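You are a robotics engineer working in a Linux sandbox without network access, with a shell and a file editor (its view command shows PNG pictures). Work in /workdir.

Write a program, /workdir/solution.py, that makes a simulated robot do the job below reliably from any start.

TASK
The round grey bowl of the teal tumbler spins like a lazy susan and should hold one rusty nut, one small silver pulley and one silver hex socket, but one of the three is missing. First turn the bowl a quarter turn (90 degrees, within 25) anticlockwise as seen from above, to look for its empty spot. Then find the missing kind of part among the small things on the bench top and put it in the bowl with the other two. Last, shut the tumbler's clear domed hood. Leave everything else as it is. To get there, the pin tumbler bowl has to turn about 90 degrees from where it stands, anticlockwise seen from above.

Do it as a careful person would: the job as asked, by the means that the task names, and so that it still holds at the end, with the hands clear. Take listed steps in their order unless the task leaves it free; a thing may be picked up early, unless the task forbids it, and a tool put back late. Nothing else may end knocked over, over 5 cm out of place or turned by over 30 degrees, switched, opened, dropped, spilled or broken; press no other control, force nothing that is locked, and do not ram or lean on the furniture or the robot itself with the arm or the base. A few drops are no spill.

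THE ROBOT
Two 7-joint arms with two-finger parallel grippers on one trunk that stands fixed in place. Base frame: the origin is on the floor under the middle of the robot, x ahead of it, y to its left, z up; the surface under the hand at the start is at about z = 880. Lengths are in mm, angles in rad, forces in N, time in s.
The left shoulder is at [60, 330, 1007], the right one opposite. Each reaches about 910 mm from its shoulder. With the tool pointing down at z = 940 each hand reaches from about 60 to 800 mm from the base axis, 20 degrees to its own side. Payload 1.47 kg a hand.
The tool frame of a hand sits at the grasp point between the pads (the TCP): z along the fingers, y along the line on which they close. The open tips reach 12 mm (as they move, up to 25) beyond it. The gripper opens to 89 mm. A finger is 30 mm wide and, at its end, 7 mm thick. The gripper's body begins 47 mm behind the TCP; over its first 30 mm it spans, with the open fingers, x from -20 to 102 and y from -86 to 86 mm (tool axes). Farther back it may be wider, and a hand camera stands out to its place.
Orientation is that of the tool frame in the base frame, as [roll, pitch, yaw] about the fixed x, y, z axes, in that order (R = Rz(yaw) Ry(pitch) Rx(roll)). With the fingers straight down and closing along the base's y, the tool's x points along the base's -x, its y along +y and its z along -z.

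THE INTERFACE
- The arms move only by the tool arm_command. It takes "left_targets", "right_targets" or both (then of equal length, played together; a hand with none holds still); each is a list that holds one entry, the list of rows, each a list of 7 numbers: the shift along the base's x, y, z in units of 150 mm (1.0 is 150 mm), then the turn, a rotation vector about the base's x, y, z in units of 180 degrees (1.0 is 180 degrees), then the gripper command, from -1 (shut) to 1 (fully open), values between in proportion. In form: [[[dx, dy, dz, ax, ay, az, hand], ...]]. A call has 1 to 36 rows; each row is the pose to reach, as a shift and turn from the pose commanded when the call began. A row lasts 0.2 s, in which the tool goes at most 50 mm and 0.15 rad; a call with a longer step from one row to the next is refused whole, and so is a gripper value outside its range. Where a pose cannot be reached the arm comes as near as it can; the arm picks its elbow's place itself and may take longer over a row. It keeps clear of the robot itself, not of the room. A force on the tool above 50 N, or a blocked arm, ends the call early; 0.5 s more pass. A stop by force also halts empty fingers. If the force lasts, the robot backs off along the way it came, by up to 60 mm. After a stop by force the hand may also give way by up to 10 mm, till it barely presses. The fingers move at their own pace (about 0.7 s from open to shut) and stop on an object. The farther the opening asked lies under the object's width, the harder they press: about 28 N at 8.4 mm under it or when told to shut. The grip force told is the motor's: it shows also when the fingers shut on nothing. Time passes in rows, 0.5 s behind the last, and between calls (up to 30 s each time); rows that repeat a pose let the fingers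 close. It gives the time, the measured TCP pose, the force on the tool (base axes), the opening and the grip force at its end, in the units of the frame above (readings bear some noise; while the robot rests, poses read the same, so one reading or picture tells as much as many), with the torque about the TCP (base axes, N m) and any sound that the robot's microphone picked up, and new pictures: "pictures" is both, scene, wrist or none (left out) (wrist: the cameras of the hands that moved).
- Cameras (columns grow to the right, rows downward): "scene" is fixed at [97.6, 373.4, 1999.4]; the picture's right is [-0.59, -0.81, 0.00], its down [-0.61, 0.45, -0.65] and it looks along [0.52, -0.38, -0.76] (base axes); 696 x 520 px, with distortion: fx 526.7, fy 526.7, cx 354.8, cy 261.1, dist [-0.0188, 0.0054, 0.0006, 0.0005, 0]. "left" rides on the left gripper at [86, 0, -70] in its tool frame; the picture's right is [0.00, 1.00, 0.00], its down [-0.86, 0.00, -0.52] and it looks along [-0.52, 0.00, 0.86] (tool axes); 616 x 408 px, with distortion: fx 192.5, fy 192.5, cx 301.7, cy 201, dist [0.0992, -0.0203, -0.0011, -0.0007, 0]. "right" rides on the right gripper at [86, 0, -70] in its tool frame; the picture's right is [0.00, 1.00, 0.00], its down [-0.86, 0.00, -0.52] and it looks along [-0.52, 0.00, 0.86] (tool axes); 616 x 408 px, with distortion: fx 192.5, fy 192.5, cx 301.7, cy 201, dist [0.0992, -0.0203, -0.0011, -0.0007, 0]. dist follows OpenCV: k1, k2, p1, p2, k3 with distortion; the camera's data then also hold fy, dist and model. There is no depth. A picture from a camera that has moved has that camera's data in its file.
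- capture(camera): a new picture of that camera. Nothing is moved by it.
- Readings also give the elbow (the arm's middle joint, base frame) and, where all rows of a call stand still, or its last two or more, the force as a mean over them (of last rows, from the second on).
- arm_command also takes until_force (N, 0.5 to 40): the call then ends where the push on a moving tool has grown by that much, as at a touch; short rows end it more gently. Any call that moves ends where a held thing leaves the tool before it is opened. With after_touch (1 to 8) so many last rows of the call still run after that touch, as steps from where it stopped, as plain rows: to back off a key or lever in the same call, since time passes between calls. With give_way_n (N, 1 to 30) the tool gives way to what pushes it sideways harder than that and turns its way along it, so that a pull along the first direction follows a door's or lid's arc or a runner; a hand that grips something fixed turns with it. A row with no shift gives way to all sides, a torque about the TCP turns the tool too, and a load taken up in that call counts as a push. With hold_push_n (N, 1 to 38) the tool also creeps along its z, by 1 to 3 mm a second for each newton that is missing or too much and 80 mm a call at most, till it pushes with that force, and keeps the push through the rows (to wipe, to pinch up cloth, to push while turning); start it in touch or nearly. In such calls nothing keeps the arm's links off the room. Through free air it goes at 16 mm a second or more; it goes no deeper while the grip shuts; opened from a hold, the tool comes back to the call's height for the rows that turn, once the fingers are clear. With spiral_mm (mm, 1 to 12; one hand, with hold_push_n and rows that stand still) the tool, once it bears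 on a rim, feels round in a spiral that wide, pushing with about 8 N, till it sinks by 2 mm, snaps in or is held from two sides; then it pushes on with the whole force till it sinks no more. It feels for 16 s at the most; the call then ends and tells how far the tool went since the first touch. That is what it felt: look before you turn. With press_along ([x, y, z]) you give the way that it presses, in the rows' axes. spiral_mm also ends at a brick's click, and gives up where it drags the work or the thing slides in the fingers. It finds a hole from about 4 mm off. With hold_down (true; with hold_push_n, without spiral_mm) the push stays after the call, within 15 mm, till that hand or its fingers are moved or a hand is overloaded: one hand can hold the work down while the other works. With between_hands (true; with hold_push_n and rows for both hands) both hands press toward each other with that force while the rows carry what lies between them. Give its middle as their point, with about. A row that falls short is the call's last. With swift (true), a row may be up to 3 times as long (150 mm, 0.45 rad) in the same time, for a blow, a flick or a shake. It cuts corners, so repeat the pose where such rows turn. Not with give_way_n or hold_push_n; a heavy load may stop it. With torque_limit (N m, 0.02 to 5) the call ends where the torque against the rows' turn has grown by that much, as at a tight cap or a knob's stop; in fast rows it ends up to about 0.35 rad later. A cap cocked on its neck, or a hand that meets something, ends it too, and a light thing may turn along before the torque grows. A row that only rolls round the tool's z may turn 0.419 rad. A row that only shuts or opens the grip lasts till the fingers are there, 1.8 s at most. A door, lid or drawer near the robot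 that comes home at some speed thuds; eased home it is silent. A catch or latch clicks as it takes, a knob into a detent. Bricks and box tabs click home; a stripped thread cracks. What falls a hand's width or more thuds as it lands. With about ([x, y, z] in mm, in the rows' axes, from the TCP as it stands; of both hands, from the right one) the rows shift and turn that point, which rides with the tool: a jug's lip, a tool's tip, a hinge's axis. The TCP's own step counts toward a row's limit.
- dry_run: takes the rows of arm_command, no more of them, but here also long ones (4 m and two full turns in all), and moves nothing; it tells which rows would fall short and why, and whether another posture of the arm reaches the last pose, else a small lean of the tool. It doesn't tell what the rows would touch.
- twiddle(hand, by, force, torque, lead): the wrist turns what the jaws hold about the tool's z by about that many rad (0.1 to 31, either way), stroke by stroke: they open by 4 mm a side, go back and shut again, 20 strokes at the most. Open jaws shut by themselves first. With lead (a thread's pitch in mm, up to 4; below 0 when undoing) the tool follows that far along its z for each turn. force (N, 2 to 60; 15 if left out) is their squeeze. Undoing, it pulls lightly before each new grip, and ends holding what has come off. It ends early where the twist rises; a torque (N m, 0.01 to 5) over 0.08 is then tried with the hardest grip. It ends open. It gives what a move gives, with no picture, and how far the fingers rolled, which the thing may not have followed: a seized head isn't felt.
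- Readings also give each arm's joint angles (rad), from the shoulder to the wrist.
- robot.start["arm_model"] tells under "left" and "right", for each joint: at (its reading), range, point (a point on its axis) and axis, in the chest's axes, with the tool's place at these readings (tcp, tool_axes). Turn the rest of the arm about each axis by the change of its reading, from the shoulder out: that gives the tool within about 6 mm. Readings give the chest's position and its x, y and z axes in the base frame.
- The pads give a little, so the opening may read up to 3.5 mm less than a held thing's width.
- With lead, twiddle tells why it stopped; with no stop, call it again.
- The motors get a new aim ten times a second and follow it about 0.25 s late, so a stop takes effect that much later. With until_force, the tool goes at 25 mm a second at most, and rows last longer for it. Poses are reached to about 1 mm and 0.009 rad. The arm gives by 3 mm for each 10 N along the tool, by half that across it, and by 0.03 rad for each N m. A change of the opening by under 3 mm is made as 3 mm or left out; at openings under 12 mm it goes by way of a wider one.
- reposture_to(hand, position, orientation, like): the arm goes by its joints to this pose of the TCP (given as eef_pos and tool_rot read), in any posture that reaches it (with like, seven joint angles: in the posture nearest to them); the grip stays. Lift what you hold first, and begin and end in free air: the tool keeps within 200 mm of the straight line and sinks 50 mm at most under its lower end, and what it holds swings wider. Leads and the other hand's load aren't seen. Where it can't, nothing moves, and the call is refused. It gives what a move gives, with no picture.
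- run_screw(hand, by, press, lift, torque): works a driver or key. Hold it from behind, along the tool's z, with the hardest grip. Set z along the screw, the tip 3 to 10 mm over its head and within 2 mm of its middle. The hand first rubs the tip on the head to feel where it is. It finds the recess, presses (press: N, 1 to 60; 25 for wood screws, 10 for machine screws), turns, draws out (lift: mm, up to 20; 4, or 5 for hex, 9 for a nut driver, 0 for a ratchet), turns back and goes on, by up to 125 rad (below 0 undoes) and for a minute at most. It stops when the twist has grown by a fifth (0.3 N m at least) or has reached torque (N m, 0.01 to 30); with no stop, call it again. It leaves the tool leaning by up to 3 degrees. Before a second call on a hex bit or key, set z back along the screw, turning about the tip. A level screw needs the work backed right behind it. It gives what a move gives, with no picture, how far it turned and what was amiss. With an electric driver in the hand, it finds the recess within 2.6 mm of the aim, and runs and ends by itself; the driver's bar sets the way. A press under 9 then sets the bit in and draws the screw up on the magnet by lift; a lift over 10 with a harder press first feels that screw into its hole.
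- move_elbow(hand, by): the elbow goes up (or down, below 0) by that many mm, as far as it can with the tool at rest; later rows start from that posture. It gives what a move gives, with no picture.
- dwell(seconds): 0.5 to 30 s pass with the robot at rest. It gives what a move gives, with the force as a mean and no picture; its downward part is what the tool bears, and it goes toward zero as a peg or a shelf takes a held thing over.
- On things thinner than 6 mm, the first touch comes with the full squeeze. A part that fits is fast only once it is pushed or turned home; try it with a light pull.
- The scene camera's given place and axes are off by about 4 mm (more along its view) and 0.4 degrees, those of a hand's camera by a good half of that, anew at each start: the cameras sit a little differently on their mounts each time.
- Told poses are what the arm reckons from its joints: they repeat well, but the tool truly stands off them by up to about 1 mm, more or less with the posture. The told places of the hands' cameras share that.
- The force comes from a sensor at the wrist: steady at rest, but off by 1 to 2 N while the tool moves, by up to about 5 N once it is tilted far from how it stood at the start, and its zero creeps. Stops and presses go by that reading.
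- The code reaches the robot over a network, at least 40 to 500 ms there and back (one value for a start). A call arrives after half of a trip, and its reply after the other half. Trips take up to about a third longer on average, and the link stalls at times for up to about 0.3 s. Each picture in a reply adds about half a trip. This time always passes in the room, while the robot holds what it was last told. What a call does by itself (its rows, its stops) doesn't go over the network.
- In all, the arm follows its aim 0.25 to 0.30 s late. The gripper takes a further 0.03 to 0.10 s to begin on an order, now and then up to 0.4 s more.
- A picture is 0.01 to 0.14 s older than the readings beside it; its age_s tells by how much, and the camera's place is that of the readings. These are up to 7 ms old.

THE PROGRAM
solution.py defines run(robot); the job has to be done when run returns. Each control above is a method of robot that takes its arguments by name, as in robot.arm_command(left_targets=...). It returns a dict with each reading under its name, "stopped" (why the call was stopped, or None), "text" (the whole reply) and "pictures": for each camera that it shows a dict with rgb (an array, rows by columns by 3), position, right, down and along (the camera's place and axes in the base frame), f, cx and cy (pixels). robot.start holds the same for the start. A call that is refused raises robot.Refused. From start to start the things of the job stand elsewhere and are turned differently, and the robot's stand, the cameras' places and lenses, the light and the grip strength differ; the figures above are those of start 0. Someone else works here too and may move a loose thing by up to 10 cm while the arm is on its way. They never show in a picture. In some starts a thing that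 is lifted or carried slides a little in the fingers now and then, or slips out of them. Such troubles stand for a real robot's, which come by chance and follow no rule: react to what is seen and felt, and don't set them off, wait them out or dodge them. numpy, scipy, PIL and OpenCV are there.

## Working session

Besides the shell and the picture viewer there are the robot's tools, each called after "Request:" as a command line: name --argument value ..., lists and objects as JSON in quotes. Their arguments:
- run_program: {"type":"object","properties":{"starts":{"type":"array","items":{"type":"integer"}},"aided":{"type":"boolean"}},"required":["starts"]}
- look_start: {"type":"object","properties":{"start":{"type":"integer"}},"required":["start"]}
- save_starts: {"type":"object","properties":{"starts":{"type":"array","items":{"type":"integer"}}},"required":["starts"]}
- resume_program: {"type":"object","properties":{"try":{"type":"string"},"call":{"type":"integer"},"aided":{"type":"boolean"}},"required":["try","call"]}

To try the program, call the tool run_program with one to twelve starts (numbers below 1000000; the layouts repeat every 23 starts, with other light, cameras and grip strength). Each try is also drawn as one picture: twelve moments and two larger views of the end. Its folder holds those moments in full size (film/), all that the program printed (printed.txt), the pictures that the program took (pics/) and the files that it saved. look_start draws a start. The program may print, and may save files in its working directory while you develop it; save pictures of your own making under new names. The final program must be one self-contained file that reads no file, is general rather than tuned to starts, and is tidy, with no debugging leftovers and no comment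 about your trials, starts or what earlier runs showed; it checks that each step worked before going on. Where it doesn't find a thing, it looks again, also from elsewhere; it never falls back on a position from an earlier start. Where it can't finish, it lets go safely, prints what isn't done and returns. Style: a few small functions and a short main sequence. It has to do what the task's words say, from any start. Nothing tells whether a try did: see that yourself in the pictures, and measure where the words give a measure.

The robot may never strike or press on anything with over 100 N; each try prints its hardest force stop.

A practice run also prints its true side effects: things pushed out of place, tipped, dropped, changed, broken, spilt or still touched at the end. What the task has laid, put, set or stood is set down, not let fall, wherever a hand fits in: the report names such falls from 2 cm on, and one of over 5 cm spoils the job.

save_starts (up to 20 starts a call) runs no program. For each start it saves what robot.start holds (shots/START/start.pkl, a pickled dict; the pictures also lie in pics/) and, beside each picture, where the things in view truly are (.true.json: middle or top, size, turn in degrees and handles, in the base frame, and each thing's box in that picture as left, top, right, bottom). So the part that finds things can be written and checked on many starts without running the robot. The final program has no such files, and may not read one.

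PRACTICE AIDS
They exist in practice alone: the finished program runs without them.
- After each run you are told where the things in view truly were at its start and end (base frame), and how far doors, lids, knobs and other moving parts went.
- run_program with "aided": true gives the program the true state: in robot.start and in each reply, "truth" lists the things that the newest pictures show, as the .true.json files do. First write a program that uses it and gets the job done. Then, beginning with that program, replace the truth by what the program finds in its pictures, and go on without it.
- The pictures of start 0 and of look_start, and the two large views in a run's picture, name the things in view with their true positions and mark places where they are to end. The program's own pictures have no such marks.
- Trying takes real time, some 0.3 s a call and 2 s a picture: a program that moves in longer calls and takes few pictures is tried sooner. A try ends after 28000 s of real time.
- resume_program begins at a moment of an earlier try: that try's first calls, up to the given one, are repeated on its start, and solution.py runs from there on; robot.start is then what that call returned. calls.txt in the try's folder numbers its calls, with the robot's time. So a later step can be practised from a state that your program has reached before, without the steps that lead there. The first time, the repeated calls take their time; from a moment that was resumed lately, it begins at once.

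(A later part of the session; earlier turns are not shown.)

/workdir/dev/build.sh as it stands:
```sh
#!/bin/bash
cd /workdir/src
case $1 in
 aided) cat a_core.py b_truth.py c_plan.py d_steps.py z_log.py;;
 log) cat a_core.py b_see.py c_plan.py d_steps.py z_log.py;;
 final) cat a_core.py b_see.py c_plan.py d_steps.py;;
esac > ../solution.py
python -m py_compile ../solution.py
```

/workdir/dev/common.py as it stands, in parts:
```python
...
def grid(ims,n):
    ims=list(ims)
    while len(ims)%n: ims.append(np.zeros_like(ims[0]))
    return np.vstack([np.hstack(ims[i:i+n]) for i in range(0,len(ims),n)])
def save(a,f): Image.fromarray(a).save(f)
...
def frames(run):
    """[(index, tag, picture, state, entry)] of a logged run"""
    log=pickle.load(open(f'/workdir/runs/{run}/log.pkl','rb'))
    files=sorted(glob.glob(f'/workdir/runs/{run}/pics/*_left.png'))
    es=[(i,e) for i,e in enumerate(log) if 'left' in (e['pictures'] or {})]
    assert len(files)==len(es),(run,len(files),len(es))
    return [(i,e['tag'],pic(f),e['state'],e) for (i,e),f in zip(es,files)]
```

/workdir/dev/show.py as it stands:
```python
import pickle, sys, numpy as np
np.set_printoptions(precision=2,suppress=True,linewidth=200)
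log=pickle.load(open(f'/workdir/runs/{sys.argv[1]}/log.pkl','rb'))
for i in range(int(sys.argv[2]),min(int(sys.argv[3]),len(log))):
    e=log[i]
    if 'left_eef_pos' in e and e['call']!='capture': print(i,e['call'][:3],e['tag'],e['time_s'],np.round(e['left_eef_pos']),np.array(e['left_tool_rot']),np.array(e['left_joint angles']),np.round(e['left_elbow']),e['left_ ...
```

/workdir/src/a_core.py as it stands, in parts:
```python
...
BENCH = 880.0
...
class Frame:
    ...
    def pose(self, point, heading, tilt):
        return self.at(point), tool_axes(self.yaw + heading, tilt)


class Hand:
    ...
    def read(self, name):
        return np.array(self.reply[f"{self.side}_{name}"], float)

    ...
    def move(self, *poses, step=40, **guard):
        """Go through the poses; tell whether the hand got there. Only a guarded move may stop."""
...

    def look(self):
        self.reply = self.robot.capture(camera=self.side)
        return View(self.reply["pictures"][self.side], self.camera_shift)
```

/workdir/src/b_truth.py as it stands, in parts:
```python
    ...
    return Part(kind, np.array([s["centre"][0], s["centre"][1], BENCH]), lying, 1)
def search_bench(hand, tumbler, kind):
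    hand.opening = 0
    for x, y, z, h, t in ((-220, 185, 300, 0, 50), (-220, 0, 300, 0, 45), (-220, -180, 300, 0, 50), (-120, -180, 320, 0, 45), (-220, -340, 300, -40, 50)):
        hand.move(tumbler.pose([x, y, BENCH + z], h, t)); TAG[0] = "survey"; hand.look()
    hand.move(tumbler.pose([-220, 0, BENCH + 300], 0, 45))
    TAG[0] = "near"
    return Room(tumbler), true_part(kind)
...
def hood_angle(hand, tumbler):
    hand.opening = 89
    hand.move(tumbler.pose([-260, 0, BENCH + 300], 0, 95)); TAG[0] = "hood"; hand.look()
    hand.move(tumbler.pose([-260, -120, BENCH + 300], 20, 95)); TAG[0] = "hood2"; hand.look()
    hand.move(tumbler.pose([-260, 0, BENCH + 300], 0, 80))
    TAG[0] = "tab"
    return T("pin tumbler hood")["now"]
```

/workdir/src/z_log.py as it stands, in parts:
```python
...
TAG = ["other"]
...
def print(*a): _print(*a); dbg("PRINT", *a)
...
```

```bash
cd /workdir && python dev/show.py 008_start20 30 87 | cut -c1-130
```

```text
30 arm other 66.7 [ 594.   80. 1110.] [-3.14 -0.78 -0.  ] [ 1.99  0.86 -1.83  1.98  0.89  0.71 -0.08] [  19.  114. 1208.] 88.3 [2.
32 arm bowl 68.7 [ 514.   80. 1100.] [-3.14 -0.79  0.  ] [ 2.29  1.   -2.01  2.21  0.91  0.75 -0.05] [ -60.  122. 1183.] 88.3 [1.9
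33 arm other 70.0 [ 514.   80. 1180.] [-3.14 -1.05 -0.  ] [ 2.33  1.09 -2.09  2.22  0.95  0.59 -0.07] [ -78.  119. 1165.] 88.3 [2.
35 arm tumbler 72.2 [ 494.  265. 1179.] [ 3.13 -0.87  0.01] [ 2.4   0.94 -2.49  2.39  0.86  0.77 -0.46] [ -75.  164. 1213.] 0.0 [2
37 arm survey 74.3 [ 494.   80. 1179.] [-3.13 -0.79  0.  ] [ 2.3   1.02 -2.17  2.07  0.8   0.96 -0.02] [ -63.  127. 1186.] 0.0 [2.
39 arm survey 76.4 [ 495. -100. 1179.] [-3.14 -0.87 -0.  ] [ 2.1   1.1  -1.92  1.64  0.79  1.01  0.35] [ -25.   86. 1155.] 0.0 [2.
41 arm survey 78.9 [ 594. -101. 1199.] [-3.14 -0.79 -0.  ] [ 1.65  0.96 -1.69  1.19  0.76  1.14  0.35] [  94.   90. 1180.] 0.0 [2.
43 arm survey 82.0 [ 494. -260. 1179.] [ 3.14 -0.87 -0.69] [ 1.87  0.85 -1.49  1.33  1.02  0.81 -0.22] [  43.  102. 1197.] 0.0 [2.
45 arm survey 84.9 [ 494.   80. 1180.] [ 3.13 -0.79  0.  ] [ 2.32  0.99 -2.18  2.07  0.78  0.94 -0.01] [ -64.  132. 1192.] 0.0 [1.
46 arm near 91.8 [717. -86. 986.] [-3.14 -0.88 -0.1 ] [ 1.42  1.16 -1.29  1.36  1.03  0.53  0.09] [ 152.   66. 1110.] 30.7 [2.3, -
48 arm grasp 99.5 [ 781. -104.  915.] [ 3.14 -0.88 -0.1 ] [ 1.12  1.37 -1.21  0.95  1.    0.54  0.25] [ 231.   90. 1046.] 30.7 [2.
50 arm grasp 101.0 [ 781. -104.  915.] [ 3.14 -0.88 -0.1 ] [ 1.12  1.37 -1.21  0.95  1.    0.54  0.25] [ 231.   90. 1046.] 24.7 [2
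51 arm grasp 103.0 [ 781. -102.  966.] [ 3.14 -0.88 -0.1 ] [ 1.11  1.32 -1.27  0.92  1.    0.63  0.24] [ 232.   94. 1065.] 24.7 [2
52 arm grasp 109.3 [483. -48. 966.] [ 3.14 -0.88 -0.1 ] [ 2.31  1.08 -1.54  2.23  1.11  0.38  0.1 ] [ -75.  103. 1144.] 24.7 [2.5,
53 arm grasp 111.8 [483. -48. 931.] [ 3.14 -0.88 -0.1 ] [ 2.26  1.07 -1.43  2.24  1.18  0.29  0.07] [ -66.   96. 1141.] 24.7 [2.4,
54 arm grasp 114.7 [483. -49. 916.] [ 3.14 -0.88 -0.1 ] [ 2.24  1.07 -1.38  2.24  1.21  0.25  0.06] [ -62.   93. 1140.] 24.7 [2.3,
55 arm grasp 115.9 [483. -49. 916.] [ 3.14 -0.88 -0.1 ] [ 2.24  1.07 -1.38  2.24  1.21  0.25  0.06] [ -62.   93. 1140.] 37.2 [2.5,
56 arm grasp 117.9 [482. -49. 966.] [-3.14 -0.87 -0.11] [ 2.31  1.06 -1.54  2.23  1.08  0.38  0.11] [ -73.  105. 1148.] 37.2 [2.7,
57 arm grasp 122.1 [ 513.   80. 1100.] [-3.14 -0.87 -0.1 ] [ 2.41  0.9  -2.02  2.31  0.94  0.54 -0.18] [ -69.  150. 1206.] 37.2 [2
58 arm grasp 123.5 [ 594.   80. 1110.] [-3.14 -0.78 -0.  ] [ 2.01  0.82 -1.81  1.98  0.81  0.68 -0.04] [  19.  123. 1217.] 88.3 [2
60 arm bowl 125.4 [ 513.   80. 1100.] [-3.14 -0.78 -0.  ] [ 2.33  0.95 -2.01  2.22  0.84  0.71 -0.01] [ -61.  134. 1196.] 88.3 [2.
61 arm other 127.4 [ 493.  265. 1180.] [-3.14 -0.87 -0.01] [ 2.44  0.92 -2.51  2.39  0.81  0.75 -0.43] [ -79.  172. 1218.] 0.0 [2.
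63 arm survey 129.5 [ 493.   80. 1180.] [-3.13 -0.79 -0.  ] [ 2.33  0.98 -2.17  2.07  0.74  0.93  0.02] [ -65.  137. 1196.] 0.0 [2
65 arm survey 132.5 [ 493. -100. 1181.] [-3.14 -0.87  0.  ] [ 2.11  1.07 -1.9   1.64  0.73  1.    0.38] [ -26.   91. 1163.] 0.0 [2
67 arm survey 134.3 [ 592. -100. 1201.] [-3.13 -0.78 -0.  ] [ 1.65  0.93 -1.66  1.19  0.71  1.13  0.37] [  93.   94. 1186.] 0.0 [1
69 arm survey 137.4 [ 494. -260. 1181.] [ 3.14 -0.87 -0.7 ] [ 1.87  0.8  -1.43  1.33  0.95  0.78 -0.19] [  47.  108. 1205.] 0.0 [2
71 arm survey 140.3 [ 494.   80. 1181.] [-3.14 -0.78 -0.  ] [ 2.34  0.96 -2.18  2.07  0.74  0.93  0.02] [ -64.  139. 1199.] 0.0 [1
72 arm near 145.2 [496. -24. 991.] [-3.14 -0.17 -0.35] [ 1.85  0.62 -1.44  1.77  0.64  1.16 -0.08] [  62.  147. 1242.] 49.2 [0.6, 
74 arm grasp 150.5 [492. -49. 916.] [-3.14 -0.17 -0.35] [ 1.79  0.71 -1.29  1.83  0.76  1.03 -0.1 ] [  65.  121. 1219.] 49.2 [0.7,
76 arm grasp 152.3 [492. -49. 916.] [-3.14 -0.17 -0.35] [ 1.79  0.71 -1.29  1.83  0.76  1.02 -0.1 ] [  65.  121. 1219.] 25.2 [0.8,
77 arm grasp 154.4 [492. -49. 966.] [-3.14 -0.17 -0.35] [ 1.82  0.67 -1.37  1.75  0.69  1.13 -0.06] [  63.  133. 1230.] 25.2 [0.7,
78 arm grasp 158.5 [ 513.   80. 1101.] [-3.14 -0.17 -0.35] [ 1.92  0.46 -1.72  1.68  0.48  1.37 -0.19] [  66.  196. 1273.] 25.2 [0
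79 arm grasp 162.6 [ 690.   90. 1107.] [ 3.14 -0.17 -0.42] [ 0.6   0.89 -0.96  0.5   0.79  1.75 -0.24] [ 288.  226. 1167.] 25.2 [1
80 arm grasp 166.5 [ 690.   90. 1027.] [ 3.14 -0.17 -0.42] [ 0.92  0.83 -1.09  1.05  0.78  1.45 -0.39] [ 239.  173. 1186.] 25.2 [0
81 arm grasp 169.3 [ 691.   90. 1012.] [ 3.14 -0.17 -0.42] [ 0.94  0.83 -1.09  1.1   0.78  1.41 -0.4 ] [ 236.  170. 1186.] 25.2 [0
82 arm grasp 170.4 [ 691.   90. 1012.] [ 3.14 -0.17 -0.42] [ 0.94  0.83 -1.09  1.1   0.78  1.41 -0.4 ] [ 236.  170. 1186.] 37.2 [0
83 arm grasp 173.2 [ 690.   90. 1105.] [-3.14 -0.17 -0.41] [ 0.63  0.88 -0.97  0.53  0.79  1.73 -0.24] [ 284.  222. 1170.] 37.2 [0
84 arm grasp 177.4 [ 514.   80. 1100.] [-3.14 -0.17 -0.41] [ 1.96  0.4  -1.71  1.7   0.43  1.34 -0.21] [  68.  211. 1280.] 37.2 [0
85 arm grasp 180.2 [ 593.   80. 1110.] [ 3.14 -0.79  0.01] [ 2.05  0.73 -1.8   2.01  0.68  0.61  0.05] [  19.  142. 1234.] 88.8 [2
```

```bash
cd /workdir && python - <<'EOF'
import sys; sys.path.insert(0,'/workdir/dev')
from common import *
F=frames('008_start0'); print([(f[0],f[1]) for f in F])
ims=[f[2]['rgb'] for f in F if f[1] in('hood','hood2','tab')]
save(cv2.resize(grid(ims,3),None,fx=0.8,fy=0.8,interpolation=cv2.INTER_AREA),'dev/a.png')
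EOF
```

```text
[(0, 'other'), (4, 'cal'), (6, 'tumbler'), (8, 'tumbler'), (10, 'bowl'), (13, 'bowl'), (22, 'bowl'), (31, 'bowl'), (34, 'tumbler'), (36, 'survey'), (38, 'survey'), (40, 'survey'), (42, 'survey'), (44, 'survey'), (47, 'near'), (49, 'grasp'), (60, 'bowl'), (63, 'tumbler'), (65, 'hood'), (67, 'hood2'), (70, 'tab'), (77, 'hood'), (79, 'hood2'), (82, 'tab'), (89, 'hood'), (91, 'hood2'), (94, 'tab'), (102, 'hood'), (104, 'hood2')]
```

View /workdir/dev/a.png

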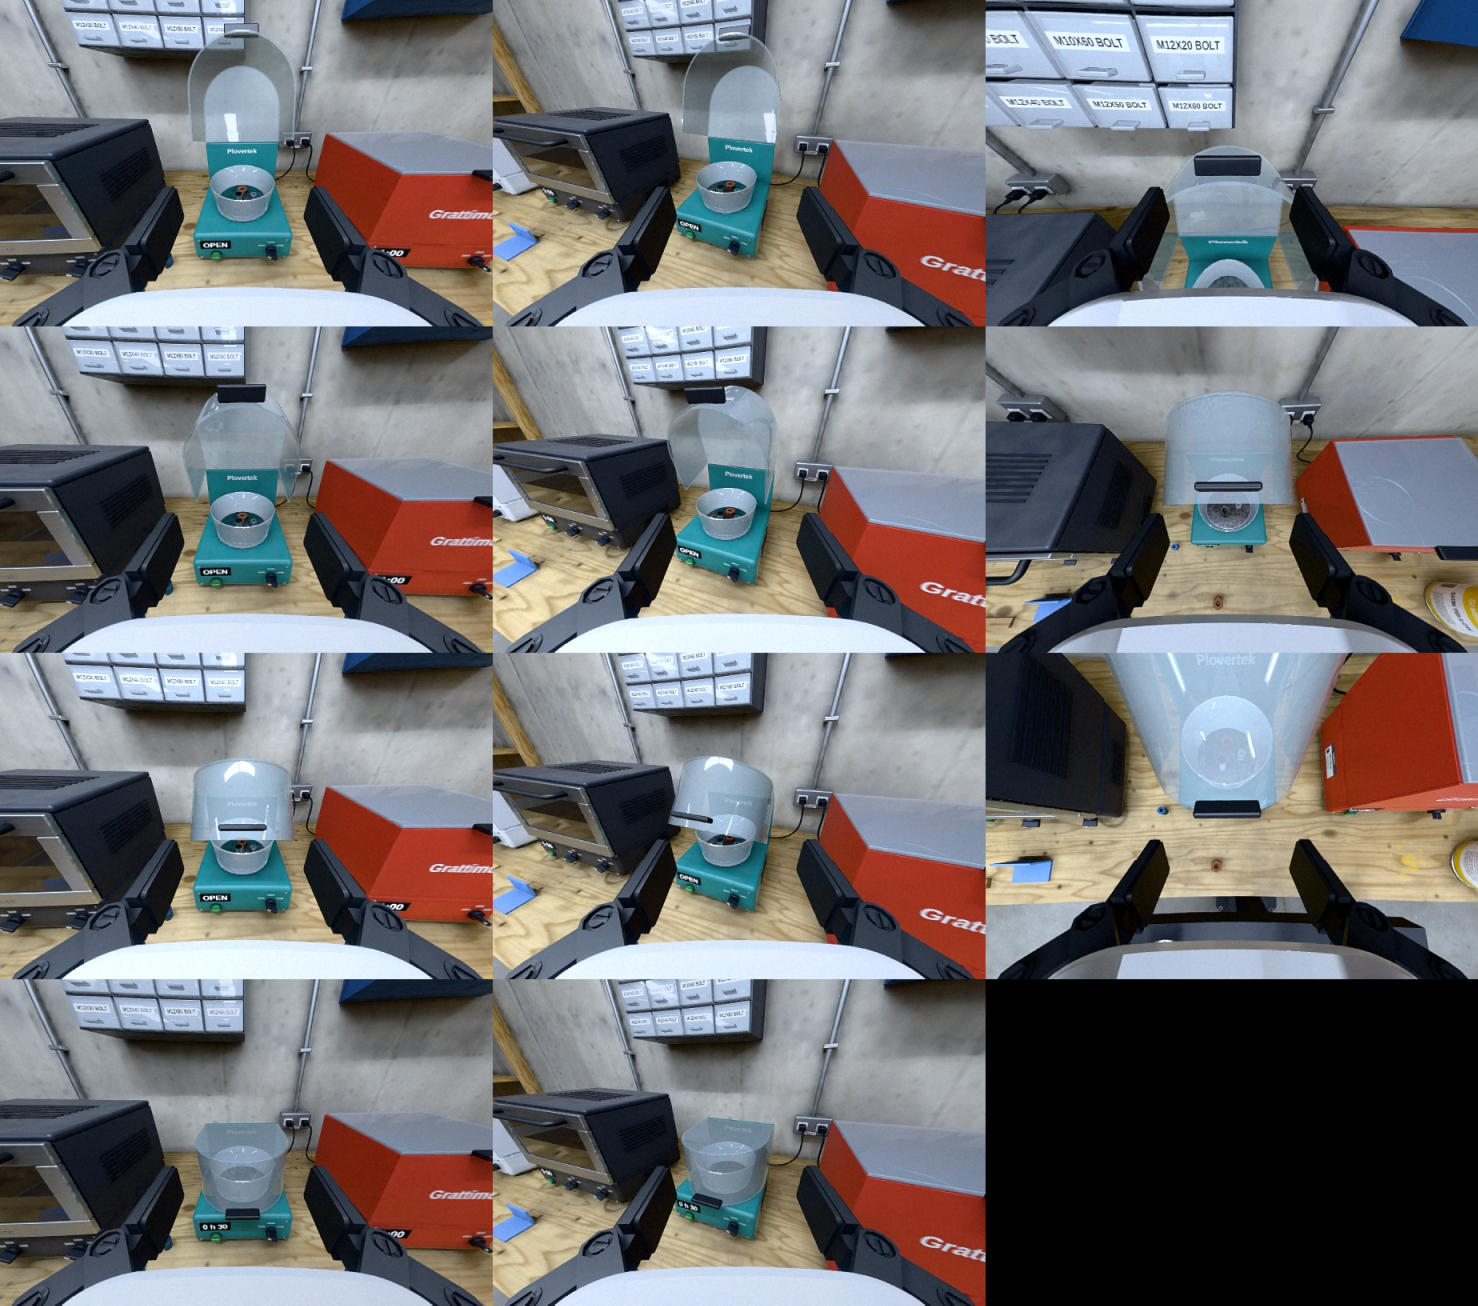

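```bash
cd /workdir && python - <<'EOF'
s=open('src/a_core.py').read()
s=s.replace('''    def look(self):
''','''    def look_from(self, pose):
        """Go to a pose in free air, bring the elbow back up there and take a picture."""
        self.move(pose)
        if self.read("elbow")[2] < self.shoulder[2] + 250:
            self.reply = self.robot.move_elbow(hand=self.side, by=150)
        return self.look()

    def look(self):
''')
open('src/a_core.py','w').write(s)
s=open('src/b_truth.py').read()
import re
s=re.sub(r'hand\.move\((.*)\); TAG\[0\] = ("\w+"); hand\.look\(\)', r'TAG[0] = \2; hand.look_from(\1)', s)
s=s.replace("((-220, 185, 300, 0, 50), (-220, 0, 300, 0, 45), (-220, -180, 300, 0, 50), (-120, -180, 320, 0, 45), (-220, -340, 300, -40, 50))",
 "((-250, 185, 250, 0, 35), (-250, 60, 250, 0, 35), (-250, -60, 250, 0, 35), (-250, -180, 250, 0, 35), (-250, -305, 250, -30, 35), (-200, -180, 320, 0, 45), (-120, -180, 320, 0, 45))")
s=s.replace("tumbler.pose([-260, 0, BENCH + 300], 0, 95)","tumbler.pose([-260, -150, BENCH + 220], 25, 85)").replace("tumbler.pose([-260, -120, BENCH + 300], 20, 95)","tumbler.pose([-230, 0, BENCH + 450], 0, 80)")
s=s.replace("    hand.move(tumbler.pose([-260, 0, BENCH + 300], 0, 80))\n","")
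open('src/b_truth.py','w').write(s)
print(s[s.index('def search_bench'):])
EOF
dev/build.sh aided
```

```text
def search_bench(hand, tumbler, kind):
    hand.opening = 0
    for x, y, z, h, t in ((-250, 185, 250, 0, 35), (-250, 60, 250, 0, 35), (-250, -60, 250, 0, 35), (-250, -180, 250, 0, 35), (-250, -305, 250, -30, 35), (-200, -180, 320, 0, 45), (-120, -180, 320, 0, 45)):
        TAG[0] = "survey"; hand.look_from(tumbler.pose([x, y, BENCH + z], h, t))
    hand.move(tumbler.pose([-220, 0, BENCH + 300], 0, 45))
    TAG[0] = "near"
    return Room(tumbler), true_part(kind)
def find_again(view, part):
    TAG[0] = "grasp"
    return true_part(part.kind)
def hood_angle(hand, tumbler):
    hand.opening = 89
    TAG[0] = "hood"; hand.look_from(tumbler.pose([-260, -150, BENCH + 220], 25, 85))
    TAG[0] = "hood2"; hand.look_from(tumbler.pose([-230, 0, BENCH + 450], 0, 80))
    TAG[0] = "tab"
    return T("pin tumbler hood")["now"]
```

Request:
run_program --starts '[43,28,31,32,34,38,45]' --aided true

```text
start 43: the program ran to its end; ended at 245 s after 126 calls; force stops 0; side effects: none; picture: runs/009_start43/film.png
truly, at the start (base frame, mm): pin tumbler bowl middle [714.0, 80.0, 988.0], turned to -0.0 degrees (shut 0.0, open 360.0); sixteen millimeter hex socket middle [792.0, -105.0, 897.0], turned -153.0 degrees; pin tumbler bowl floor top [714.0, 80.0, 976.0], turned -90.0 degrees; pin tumbler hood middle [816.0, 80.0, 1227.0], turned to 110.0 degrees (shut 0.0, open 110.0); powder coat oven door middle [585.0, 520.0, 1068.0], turned to -0.0 degrees (shut 0.0, open 85.0); settled yellow quart paint can middle [475.0, -500.0, 941.0], turned -90.0 degrees; paint shaker lid middle [709.0, -300.0, 1124.0], turned to -0.0 degrees (shut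 0.0, open 110.0); powder coat oven timer dial middle [581.0, 398.0, 924.0], turned to 0.0 degrees (shut 0.0, open 120.0); paint shaker timer dial middle [591.0, -382.0, 924.0], turned to 0.0 degrees (shut 0.0, open 120.0); paint shaker start button middle [596.0, -220.0, 905.0], slid to -0.0 (shut 0.0, open 3.0); powder coat oven heat dial middle [581.0, 520.0, 924.0], turned to 0.0 degrees (shut 0.0, open 120.0); lead screw coupler middle [608.0, 250.0, 892.0], turned 90.0 degrees
truly, at the end (base frame, mm): pin tumbler bowl middle [714.0, 80.0, 988.0], turned to 90.6 degrees (shut 0.0, open 360.0); sixteen millimeter hex socket middle [693.0, 90.0, 993.0], turned -157.0 degrees; pin tumbler bowl floor top [714.0, 80.0, 976.0], turned 1.0 degrees; pin tumbler hood middle [742.0, 80.0, 1200.0], turned to 73.5 degrees (shut 0.0, open 110.0); belt pulley middle [714.0, 50.0, 984.0], turned -179.0 degrees; size-twelve sixty millimeter bolt drawer middle [940.0, 122.0, 1356.0], slid to 0.0 (shut 0.0, open 115.0); size-twelve twenty millimeter bolt drawer middle [940.0, 122.0, 1422.0], slid to 0.0 (shut 0.0, open 115.0); pin tumbler timer dial middle [601.0, 18.0, 924.0], turned to 0.0 degrees (shut 0.0, open 120.0); size-twelve fifty millimeter bolt drawer middle [940.0, 227.0, 1356.0], slid to 0.0 (shut 0.0, open 115.0); size-ten thirty millimeter bolt drawer middle [940.0, 122.0, 1488.0], slid to 0.0 (shut 0.0, open 115.0); size-ten sixty millimeter bolt drawer middle [940.0, 227.0, 1422.0], slid to 0.0 (shut 0.0, open 115.0); pin tumbler middle [720.0, 80.0, 990.0], turned -90.0 degrees; pin tumbler start button middle [606.0, 140.0, 905.0], slid to -0.0 (shut 0.0, open 3.0); settled yellow quart paint can middle [475.0, -500.0, 941.0], turned -90.0 degrees; size-ten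 twenty millimeter bolt drawer middle [940.0, 227.0, 1488.0], slid to 0.0 (shut 0.0, open 115.0); size-eight forty millimeter bolt drawer middle [940.0, 122.0, 1554.0], slid to 0.0 (shut 0.0, open 115.0)
truly, parts that move: pin tumbler bowl turns from 0 (shut) to 360 (open) degrees: -0 at the start, -0.2 to 90.6 on the way, 90.6 at the end; pin tumbler hood turns from 0 (shut) to 110 (open) degrees: 110 at the start, 73.5 to 110 on the way, 73.5 at the end; powder coat oven door turns from 0 (shut) to 85 (open) degrees: -0 at the start, -0 to -0 on the way, -0 at the end; paint shaker lid turns from 0 (shut) to 110 (open) degrees: -0 at the start, -0 to -0 on the way, -0 at the end; powder coat oven timer dial turns from 0 (shut) to 120 (open) degrees: 0 at the start, 0 to 0 on the way, 0 at the end; paint shaker timer dial turns from 0 (shut) to 120 (open) degrees: 0 at the start, 0 to 0 on the way, 0 at the end; paint shaker start button slides from 0 (shut) to 3 (open) mm: -0 at the start, -0 to -0 on the way, -0 at the end; powder coat oven heat dial turns from 0 (shut) to 120 (open) degrees: 0 at the start, 0 to 0 on the way, 0 at the end
CRASH ^^^^^^^^
  File "solution.py", line 118, in move
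    raise Failure("the arm fell short of its aim")
<run_path>.Failure: the arm fell short of its aim

start 28: the program ran to its end; ended at 195 s after 110 calls; force stops 0; side effects: none; picture: runs/009_start28/film.png
truly, at the start (base frame, mm): pin tumbler bowl middle [614.0, 80.0, 988.0], turned to -0.0 degrees (shut 0.0, open 360.0); sixteen millimeter hex socket middle [610.0, -86.0, 897.0], turned -57.0 degrees; pin tumbler bowl floor top [614.0, 80.0, 976.0], turned -90.0 degrees; pin tumbler hood middle [716.0, 80.0, 1227.0], turned to 110.0 degrees (shut 0.0, open 110.0); powder coat oven door middle [485.0, 520.0, 1068.0], turned to -0.0 degrees (shut 0.0, open 85.0); paint shaker lid middle [609.0, -300.0, 1124.0], turned to -0.0 degrees (shut 0.0, open 110.0); settled yellow quart paint can middle [375.0, -500.0, 941.0], turned -90.0 degrees; powder coat oven timer dial middle [481.0, 398.0, 924.0], turned to 0.0 degrees (shut 0.0, open 120.0); paint shaker timer dial middle [491.0, -382.0, 924.0], turned to 0.0 degrees (shut 0.0, open 120.0); paint shaker cradle middle [614.0, -300.0, 998.0], slid to -0.0 (shut -30.0, open 30.0); paint shaker start button middle [496.0, -220.0, 905.0], slid to -0.0 (shut 0.0, open 3.0); lead screw coupler middle [508.0, 250.0, 892.0], turned 90.0 degrees; powder coat oven heat dial middle [481.0, 520.0, 924.0], turned to 0.0 degrees (shut 0.0, open 120.0); paint shaker middle [620.0, -300.0, 1000.0], turned -90.0 degrees; pin tumbler start button middle [506.0, 140.0, 905.0], slid to -0.0 (shut 0.0, open 3.0); belt pulley middle [584.0, 80.0, 984.0], turned 90.0 degrees
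truly, at the end (base frame, mm): pin tumbler bowl middle [614.0, 80.0, 988.0], turned to 90.1 degrees (shut 0.0, open 360.0); sixteen millimeter hex socket middle [594.0, 87.0, 993.0], turned -123.0 degrees; pin tumbler bowl floor top [614.0, 80.0, 976.0], turned 0.0 degrees; pin tumbler hood middle [602.0, 80.0, 1054.0], turned to -0.0 degrees (shut 0.0, open 110.0); settled yellow quart paint can middle [375.0, -500.0, 941.0], turned -90.0 degrees; belt pulley middle [614.0, 50.0, 984.0], turned -180.0 degrees; pin tumbler timer dial middle [501.0, 18.0, 924.0], turned to 0.0 degrees (shut 0.0, open 120.0); frothy silicone cup middle [365.0, -780.0, 920.0], turned 90.0 degrees; pin tumbler start button middle [506.0, 140.0, 905.0], slid to -0.0 (shut 0.0, open 3.0)
truly, parts that move: pin tumbler bowl turns from 0 (shut) to 360 (open) degrees: -0 at the start, -0.9 to 90.2 on the way, 90.1 at the end; pin tumbler hood turns from 0 (shut) to 110 (open) degrees: 110 at the start, -0 to 110 on the way, -0 at the end; powder coat oven door turns from 0 (shut) to 85 (open) degrees: -0 at the start, -0 to -0 on the way, -0 at the end; paint shaker lid turns from 0 (shut) to 110 (open) degrees: -0 at the start, -0 to -0 on the way, -0 at the end; powder coat oven timer dial turns from 0 (shut) to 120 (open) degrees: 0 at the start, 0 to 0 on the way, 0 at the end; paint shaker timer dial turns from 0 (shut) to 120 (open) degrees: 0 at the start, 0 to 0 on the way, 0 at the end; paint shaker cradle slides from -30 (shut) to 30 (open) mm: -0 at the start, -0 to -0 on the way, -0 at the end; paint shaker start button slides from 0 (shut) to 3 (open) mm: -0 at the start, -0 to -0 on the way, -0 at the end

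start 31: the program ran to its end; ended at 191 s after 112 calls; force stops 0; side effects: none; picture: runs/009_start31/film.png
truly, at the start (base frame, mm): pin tumbler bowl middle [664.0, 30.0, 988.0], turned to -0.0 degrees (shut 0.0, open 360.0); sixteen millimeter hex socket middle [371.0, -300.0, 897.0], turned 143.0 degrees; pin tumbler bowl floor top [664.0, 30.0, 976.0], turned -90.0 degrees; pin tumbler hood middle [766.0, 30.0, 1227.0], turned to 110.0 degrees (shut 0.0, open 110.0); powder coat oven door middle [535.0, 470.0, 1068.0], turned to -0.0 degrees (shut 0.0, open 85.0); paint shaker lid middle [659.0, -350.0, 1124.0], turned to -0.0 degrees (shut 0.0, open 110.0); powder coat oven timer dial middle [531.0, 348.0, 924.0], turned to 0.0 degrees (shut 0.0, open 120.0); settled yellow quart paint can middle [425.0, -550.0, 941.0], turned -90.0 degrees; paint shaker timer dial middle [541.0, -432.0, 924.0], turned to 0.0 degrees (shut 0.0, open 120.0); powder coat oven heat dial middle [531.0, 470.0, 924.0], turned to 0.0 degrees (shut 0.0, open 120.0); paint shaker start button middle [546.0, -270.0, 905.0], slid to -0.0 (shut 0.0, open 3.0); paint shaker cradle middle [664.0, -350.0, 998.0], slid to -0.0 (shut -30.0, open 30.0); lead screw coupler middle [558.0, 200.0, 892.0], turned 90.0 degrees; paint shaker middle [670.0, -350.0, 1000.0], turned -90.0 degrees
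truly, at the end (base frame, mm): pin tumbler bowl middle [664.0, 30.0, 988.0], turned to 90.6 degrees (shut 0.0, open 360.0); sixteen millimeter hex socket middle [643.0, 39.0, 993.0], turned 139.0 degrees; pin tumbler bowl floor top [664.0, 30.0, 976.0], turned 1.0 degrees; pin tumbler hood middle [652.0, 30.0, 1054.0], turned to -0.0 degrees (shut 0.0, open 110.0); settled yellow quart paint can middle [425.0, -550.0, 941.0], turned -90.0 degrees; belt pulley middle [664.0, 0.0, 984.0], turned -179.0 degrees; pin tumbler timer dial middle [551.0, -32.0, 924.0], turned to 0.0 degrees (shut 0.0, open 120.0); pin tumbler start button middle [556.0, 90.0, 905.0], slid to -0.0 (shut 0.0, open 3.0)
truly, parts that move: pin tumbler bowl turns from 0 (shut) to 360 (open) degrees: -0 at the start, -0.3 to 90.6 on the way, 90.6 at the end; pin tumbler hood turns from 0 (shut) to 110 (open) degrees: 110 at the start, -0 to 110 on the way, -0 at the end; powder coat oven door turns from 0 (shut) to 85 (open) degrees: -0 at the start, -0 to -0 on the way, -0 at the end; paint shaker lid turns from 0 (shut) to 110 (open) degrees: -0 at the start, -0 to -0 on the way, -0 at the end; powder coat oven timer dial turns from 0 (shut) to 120 (open) degrees: 0 at the start, 0 to 0 on the way, 0 at the end; paint shaker timer dial turns from 0 (shut) to 120 (open) degrees: 0 at the start, 0 to 0 on the way, 0 at the end; powder coat oven heat dial turns from 0 (shut) to 120 (open) degrees: 0 at the start, 0 to 0 on the way, 0 at the end; paint shaker start button slides from 0 (shut) to 3 (open) mm: -0 at the start, -0 to -0 on the way, -0 at the end

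start 32: the program ran to its end; ended at 280 s after 174 calls; force stops 0; side effects: none; picture: runs/009_start32/film.png
truly, at the start (base frame, mm): pin tumbler bowl middle [664.0, 180.0, 988.0], turned to -0.0 degrees (shut 0.0, open 360.0); sixteen millimeter hex socket middle [496.0, -188.0, 897.0], turned -122.0 degrees; pin tumbler bowl floor top [664.0, 180.0, 976.0], turned -90.0 degrees; pin tumbler hood middle [766.0, 180.0, 1227.0], turned to 110.0 degrees (shut 0.0, open 110.0); settled yellow quart paint can middle [425.0, -400.0, 941.0], turned -90.0 degrees; paint shaker lid middle [659.0, -200.0, 1124.0], turned to -0.0 degrees (shut 0.0, open 110.0); paint shaker timer dial middle [541.0, -282.0, 924.0], turned to 0.0 degrees (shut 0.0, open 120.0); powder coat oven door middle [535.0, 620.0, 1068.0], turned to -0.0 degrees (shut 0.0, open 85.0); powder coat oven timer dial middle [531.0, 498.0, 924.0], turned to 0.0 degrees (shut 0.0, open 120.0); pin tumbler start button middle [556.0, 240.0, 905.0], slid to -0.0 (shut 0.0, open 3.0); lead screw coupler middle [558.0, 350.0, 892.0], turned 90.0 degrees; belt pulley middle [634.0, 180.0, 984.0], turned 90.0 degrees; paint shaker cradle middle [664.0, -200.0, 998.0], slid to -0.0 (shut -30.0, open 30.0); pin tumbler timer dial middle [551.0, 118.0, 924.0], turned to 0.0 degrees (shut 0.0, open 120.0); paint shaker start button middle [546.0, -120.0, 905.0], slid to -0.0 (shut 0.0, open 3.0)
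truly, at the end (base frame, mm): pin tumbler bowl middle [664.0, 180.0, 988.0], turned to 91.0 degrees (shut 0.0, open 360.0); sixteen millimeter hex socket middle [643.0, 188.0, 993.0], turned -125.0 degrees; pin tumbler bowl floor top [664.0, 180.0, 976.0], turned 1.0 degrees; pin tumbler hood middle [652.0, 180.0, 1054.0], turned to -0.0 degrees (shut 0.0, open 110.0); belt pulley middle [665.0, 150.0, 984.0], turned -179.0 degrees; pin tumbler timer dial middle [551.0, 118.0, 924.0], turned to 0.0 degrees (shut 0.0, open 120.0); frothy silicone cup middle [415.0, -680.0, 920.0], turned 90.0 degrees; settled yellow quart paint can middle [425.0, -400.0, 941.0], turned -90.0 degrees; pin tumbler start button middle [556.0, 240.0, 905.0], slid to -0.0 (shut 0.0, open 3.0)
truly, parts that move: pin tumbler bowl turns from 0 (shut) to 360 (open) degrees: -0 at the start, -0.7 to 91 on the way, 91 at the end; pin tumbler hood turns from 0 (shut) to 110 (open) degrees: 110 at the start, -0 to 110 on the way, -0 at the end; paint shaker lid turns from 0 (shut) to 110 (open) degrees: -0 at the start, -0 to -0 on the way, -0 at the end; paint shaker timer dial turns from 0 (shut) to 120 (open) degrees: 0 at the start, 0 to 0 on the way, 0 at the end; powder coat oven door turns from 0 (shut) to 85 (open) degrees: -0 at the start, -0 to -0 on the way, -0 at the end; powder coat oven timer dial turns from 0 (shut) to 120 (open) degrees: 0 at the start, 0 to 0 on the way, 0 at the end; pin tumbler start button slides from 0 (shut) to 3 (open) mm: -0 at the start, -0 to -0 on the way, -0 at the end; paint shaker cradle slides from -30 (shut) to 30 (open) mm: -0 at the start, -0 to -0 on the way, -0 at the end
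Trying again: the fingers missed the hex socket

start 34: the program ran to its end; ended at 165 s after 102 calls; force stops 0; side effects: none; picture: runs/009_start34/film.png
truly, at the start (base frame, mm): pin tumbler bowl middle [714.0, 130.0, 988.0], turned to -0.0 degrees (shut 0.0, open 360.0); sixteen millimeter hex socket middle [508.0, 77.0, 897.0], turned 77.0 degrees; pin tumbler bowl floor top [714.0, 130.0, 976.0], turned -90.0 degrees; pin tumbler hood middle [816.0, 130.0, 1227.0], turned to 110.0 degrees (shut 0.0, open 110.0); settled yellow quart paint can middle [475.0, -450.0, 941.0], turned -90.0 degrees; powder coat oven door middle [585.0, 570.0, 1068.0], turned to -0.0 degrees (shut 0.0, open 85.0); paint shaker timer dial middle [591.0, -332.0, 924.0], turned to 0.0 degrees (shut 0.0, open 120.0); paint shaker lid middle [709.0, -250.0, 1124.0], turned to -0.0 degrees (shut 0.0, open 110.0); powder coat oven timer dial middle [581.0, 448.0, 924.0], turned to 0.0 degrees (shut 0.0, open 120.0); lead screw coupler middle [608.0, 300.0, 892.0], turned 90.0 degrees
truly, at the end (base frame, mm): pin tumbler bowl middle [714.0, 130.0, 988.0], turned to 90.5 degrees (shut 0.0, open 360.0); sixteen millimeter hex socket middle [693.0, 139.0, 993.0], turned 87.0 degrees; pin tumbler bowl floor top [714.0, 130.0, 976.0], turned 0.0 degrees; pin tumbler hood middle [816.0, 130.0, 1227.0], turned to 110.0 degrees (shut 0.0, open 110.0); pin tumbler timer dial middle [601.0, 68.0, 924.0], turned to 0.0 degrees (shut 0.0, open 120.0); belt pulley middle [714.0, 100.0, 984.0], turned -180.0 degrees; paint shaker start button middle [596.0, -170.0, 905.0], slid to -0.0 (shut 0.0, open 3.0); pin tumbler start button middle [606.0, 190.0,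 905.0], slid to -0.0 (shut 0.0, open 3.0); pin tumbler middle [720.0, 130.0, 990.0], turned -90.0 degrees; paint shaker lid middle [709.0, -250.0, 1124.0], turned to -0.0 degrees (shut 0.0, open 110.0); paint shaker cradle middle [714.0, -250.0, 998.0], slid to -0.0 (shut -30.0, open 30.0); lead screw coupler middle [608.0, 300.0, 892.0], turned 90.0 degrees; paint shaker middle [720.0, -250.0, 1000.0], turned -90.0 degrees; paint shaker timer dial middle [591.0, -332.0, 924.0], turned to 0.0 degrees (shut 0.0, open 120.0); settled yellow quart paint can middle [475.0, -450.0, 941.0], turned -90.0 degrees
truly, parts that move: pin tumbler bowl turns from 0 (shut) to 360 (open) degrees: -0 at the start, -0.5 to 90.5 on the way, 90.5 at the end; pin tumbler hood turns from 0 (shut) to 110 (open) degrees: 110 at the start, 110 to 110 on the way, 110 at the end; powder coat oven door turns from 0 (shut) to 85 (open) degrees: -0 at the start, -0 to -0 on the way, -0 at the end; paint shaker timer dial turns from 0 (shut) to 120 (open) degrees: 0 at the start, 0 to 0 on the way, 0 at the end; paint shaker lid turns from 0 (shut) to 110 (open) degrees: -0 at the start, -0 to -0 on the way, -0 at the end; powder coat oven timer dial turns from 0 (shut) to 120 (open) degrees: 0 at the start, 0 to 0 on the way, 0 at the end; pin tumbler start button slides from 0 (shut) to 3 (open) mm: -0 at the start, -0 to -0 on the way, -0 at the end; pin tumbler timer dial turns from 0 (shut) to 120 (open) degrees: 0 at the start, 0 to 0 on the way, 0 at the end
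Trying again: the fingers missed the hex socket
CRASH ~~^^^^^^
  File "solution.py", line 118, in move
    raise Failure("the arm fell short of its aim")
<run_path>.Failure: the arm fell short of its aim

start 38: the program ran to its end; ended at 264 s after 148 calls; force stops 0; side effects: none; picture: runs/009_start38/film.png
truly, at the start (base frame, mm): pin tumbler bowl middle [614.0, 130.0, 988.0], turned to -0.0 degrees (shut 0.0, open 360.0); sixteen millimeter hex socket middle [540.0, -59.0, 897.0], turned 105.0 degrees; pin tumbler bowl floor top [614.0, 130.0, 976.0], turned -90.0 degrees; pin tumbler hood middle [716.0, 130.0, 1227.0], turned to 110.0 degrees (shut 0.0, open 110.0); paint shaker lid middle [609.0, -250.0, 1124.0], turned to -0.0 degrees (shut 0.0, open 110.0); settled yellow quart paint can middle [375.0, -450.0, 941.0], turned -90.0 degrees; powder coat oven door middle [485.0, 570.0, 1068.0], turned to -0.0 degrees (shut 0.0, open 85.0); paint shaker timer dial middle [491.0, -332.0, 924.0], turned to 0.0 degrees (shut 0.0, open 120.0); powder coat oven timer dial middle [481.0, 448.0, 924.0], turned to 0.0 degrees (shut 0.0, open 120.0); paint shaker cradle middle [614.0, -250.0, 998.0], slid to -0.0 (shut -30.0, open 30.0); lead screw coupler middle [508.0, 300.0, 892.0], turned 90.0 degrees; pin tumbler start button middle [506.0, 190.0, 905.0], slid to -0.0 (shut 0.0, open 3.0); paint shaker start button middle [496.0, -170.0, 905.0], slid to -0.0 (shut 0.0, open 3.0); belt pulley middle [584.0, 130.0, 984.0], turned 90.0 degrees; powder coat oven heat dial middle [481.0, 570.0, 924.0], turned to 0.0 degrees (shut 0.0, open 120.0); paint shaker middle [620.0, -250.0, 1000.0], turned -90.0 degrees
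truly, at the end (base frame, mm): pin tumbler bowl middle [614.0, 130.0, 988.0], turned to 91.0 degrees (shut 0.0, open 360.0); sixteen millimeter hex socket middle [594.0, 140.0, 993.0], turned 101.0 degrees; pin tumbler bowl floor top [614.0, 130.0, 976.0], turned 1.0 degrees; pin tumbler hood middle [602.0, 130.0, 1054.0], turned to -0.0 degrees (shut 0.0, open 110.0); settled yellow quart paint can middle [375.0, -450.0, 941.0], turned -90.0 degrees; belt pulley middle [615.0, 100.0, 984.0], turned -179.0 degrees; frothy silicone cup middle [365.0, -730.0, 920.0], turned 90.0 degrees; pin tumbler timer dial middle [501.0, 68.0, 924.0], turned to 0.0 degrees (shut 0.0, open 120.0); pin tumbler start button middle [506.0, 190.0, 905.0], slid to -0.0 (shut 0.0, open 3.0)
truly, parts that move: pin tumbler bowl turns from 0 (shut) to 360 (open) degrees: -0 at the start, -0.7 to 91 on the way, 91 at the end; pin tumbler hood turns from 0 (shut) to 110 (open) degrees: 110 at the start, -0 to 110 on the way, -0 at the end; paint shaker lid turns from 0 (shut) to 110 (open) degrees: -0 at the start, -0 to -0 on the way, -0 at the end; powder coat oven door turns from 0 (shut) to 85 (open) degrees: -0 at the start, -0 to -0 on the way, -0 at the end; paint shaker timer dial turns from 0 (shut) to 120 (open) degrees: 0 at the start, 0 to 0 on the way, 0 at the end; powder coat oven timer dial turns from 0 (shut) to 120 (open) degrees: 0 at the start, 0 to 0 on the way, 0 at the end; paint shaker cradle slides from -30 (shut) to 30 (open) mm: -0 at the start, -0 to -0 on the way, -0 at the end; pin tumbler start button slides from 0 (shut) to 3 (open) mm: -0 at the start, -0 to -0 on the way, -0 at the end

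start 45: the program ran to its end; ended at 364 s after 210 calls; force stops 0; side effects: none; picture: runs/009_start45/film.png
truly, at the start (base frame, mm): pin tumbler bowl middle [664.0, 30.0, 988.0], turned to -0.0 degrees (shut 0.0, open 360.0); sixteen millimeter hex socket middle [573.0, -179.0, 897.0], turned -177.0 degrees; pin tumbler bowl floor top [664.0, 30.0, 976.0], turned -90.0 degrees; pin tumbler hood middle [766.0, 30.0, 1227.0], turned to 110.0 degrees (shut 0.0, open 110.0); powder coat oven door middle [535.0, 470.0, 1068.0], turned to -0.0 degrees (shut 0.0, open 85.0); paint shaker lid middle [659.0, -350.0, 1124.0], turned to -0.0 degrees (shut 0.0, open 110.0); powder coat oven timer dial middle [531.0, 348.0, 924.0], turned to 0.0 degrees (shut 0.0, open 120.0); settled yellow quart paint can middle [425.0, -550.0, 941.0], turned -90.0 degrees; paint shaker timer dial middle [541.0, -432.0, 924.0], turned to 0.0 degrees (shut 0.0, open 120.0); powder coat oven heat dial middle [531.0, 470.0, 924.0], turned to 0.0 degrees (shut 0.0, open 120.0); paint shaker start button middle [546.0, -270.0, 905.0], slid to -0.0 (shut 0.0, open 3.0); paint shaker cradle middle [664.0, -350.0, 998.0], slid to -0.0 (shut -30.0, open 30.0); lead screw coupler middle [558.0, 200.0, 892.0], turned 90.0 degrees; paint shaker middle [670.0, -350.0, 1000.0], turned -90.0 degrees
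truly, at the end (base frame, mm): pin tumbler bowl middle [664.0, 30.0, 988.0], turned to 90.3 degrees (shut 0.0, open 360.0); sixteen millimeter hex socket middle [643.0, 39.0, 989.0], turned 66.0 degrees; pin tumbler bowl floor top [664.0, 30.0, 976.0], turned 0.0 degrees; pin tumbler hood middle [652.0, 30.0, 1054.0], turned to -0.0 degrees (shut 0.0, open 110.0); settled yellow quart paint can middle [425.0, -550.0, 941.0], turned -90.0 degrees; belt pulley middle [664.0, 0.0, 984.0], turned -180.0 degrees; pin tumbler timer dial middle [551.0, -32.0, 924.0], turned to 0.0 degrees (shut 0.0, open 120.0); pin tumbler start button middle [556.0, 90.0, 905.0], slid to -0.0 (shut 0.0, open 3.0)
truly, parts that move: pin tumbler bowl turns from 0 (shut) to 360 (open) degrees: -0 at the start, -0.4 to 90.3 on the way, 90.3 at the end; pin tumbler hood turns from 0 (shut) to 110 (open) degrees: 110 at the start, -0 to 110 on the way, -0 at the end; powder coat oven door turns from 0 (shut) to 85 (open) degrees: -0 at the start, -0 to -0 on the way, -0 at the end; paint shaker lid turns from 0 (shut) to 110 (open) degrees: -0 at the start, -0 to -0 on the way, -0 at the end; powder coat oven timer dial turns from 0 (shut) to 120 (open) degrees: 0 at the start, 0 to 0 on the way, 0 at the end; paint shaker timer dial turns from 0 (shut) to 120 (open) degrees: 0 at the start, 0 to 0 on the way, 0 at the end; powder coat oven heat dial turns from 0 (shut) to 120 (open) degrees: 0 at the start, 0 to 0 on the way, 0 at the end; paint shaker start button slides from 0 (shut) to 3 (open) mm: -0 at the start, -0 to -0 on the way, -0 at the end
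Trying again: stopped in row 11 (left hand): the held thing left the tool; the commanded pose is now the measured one
```

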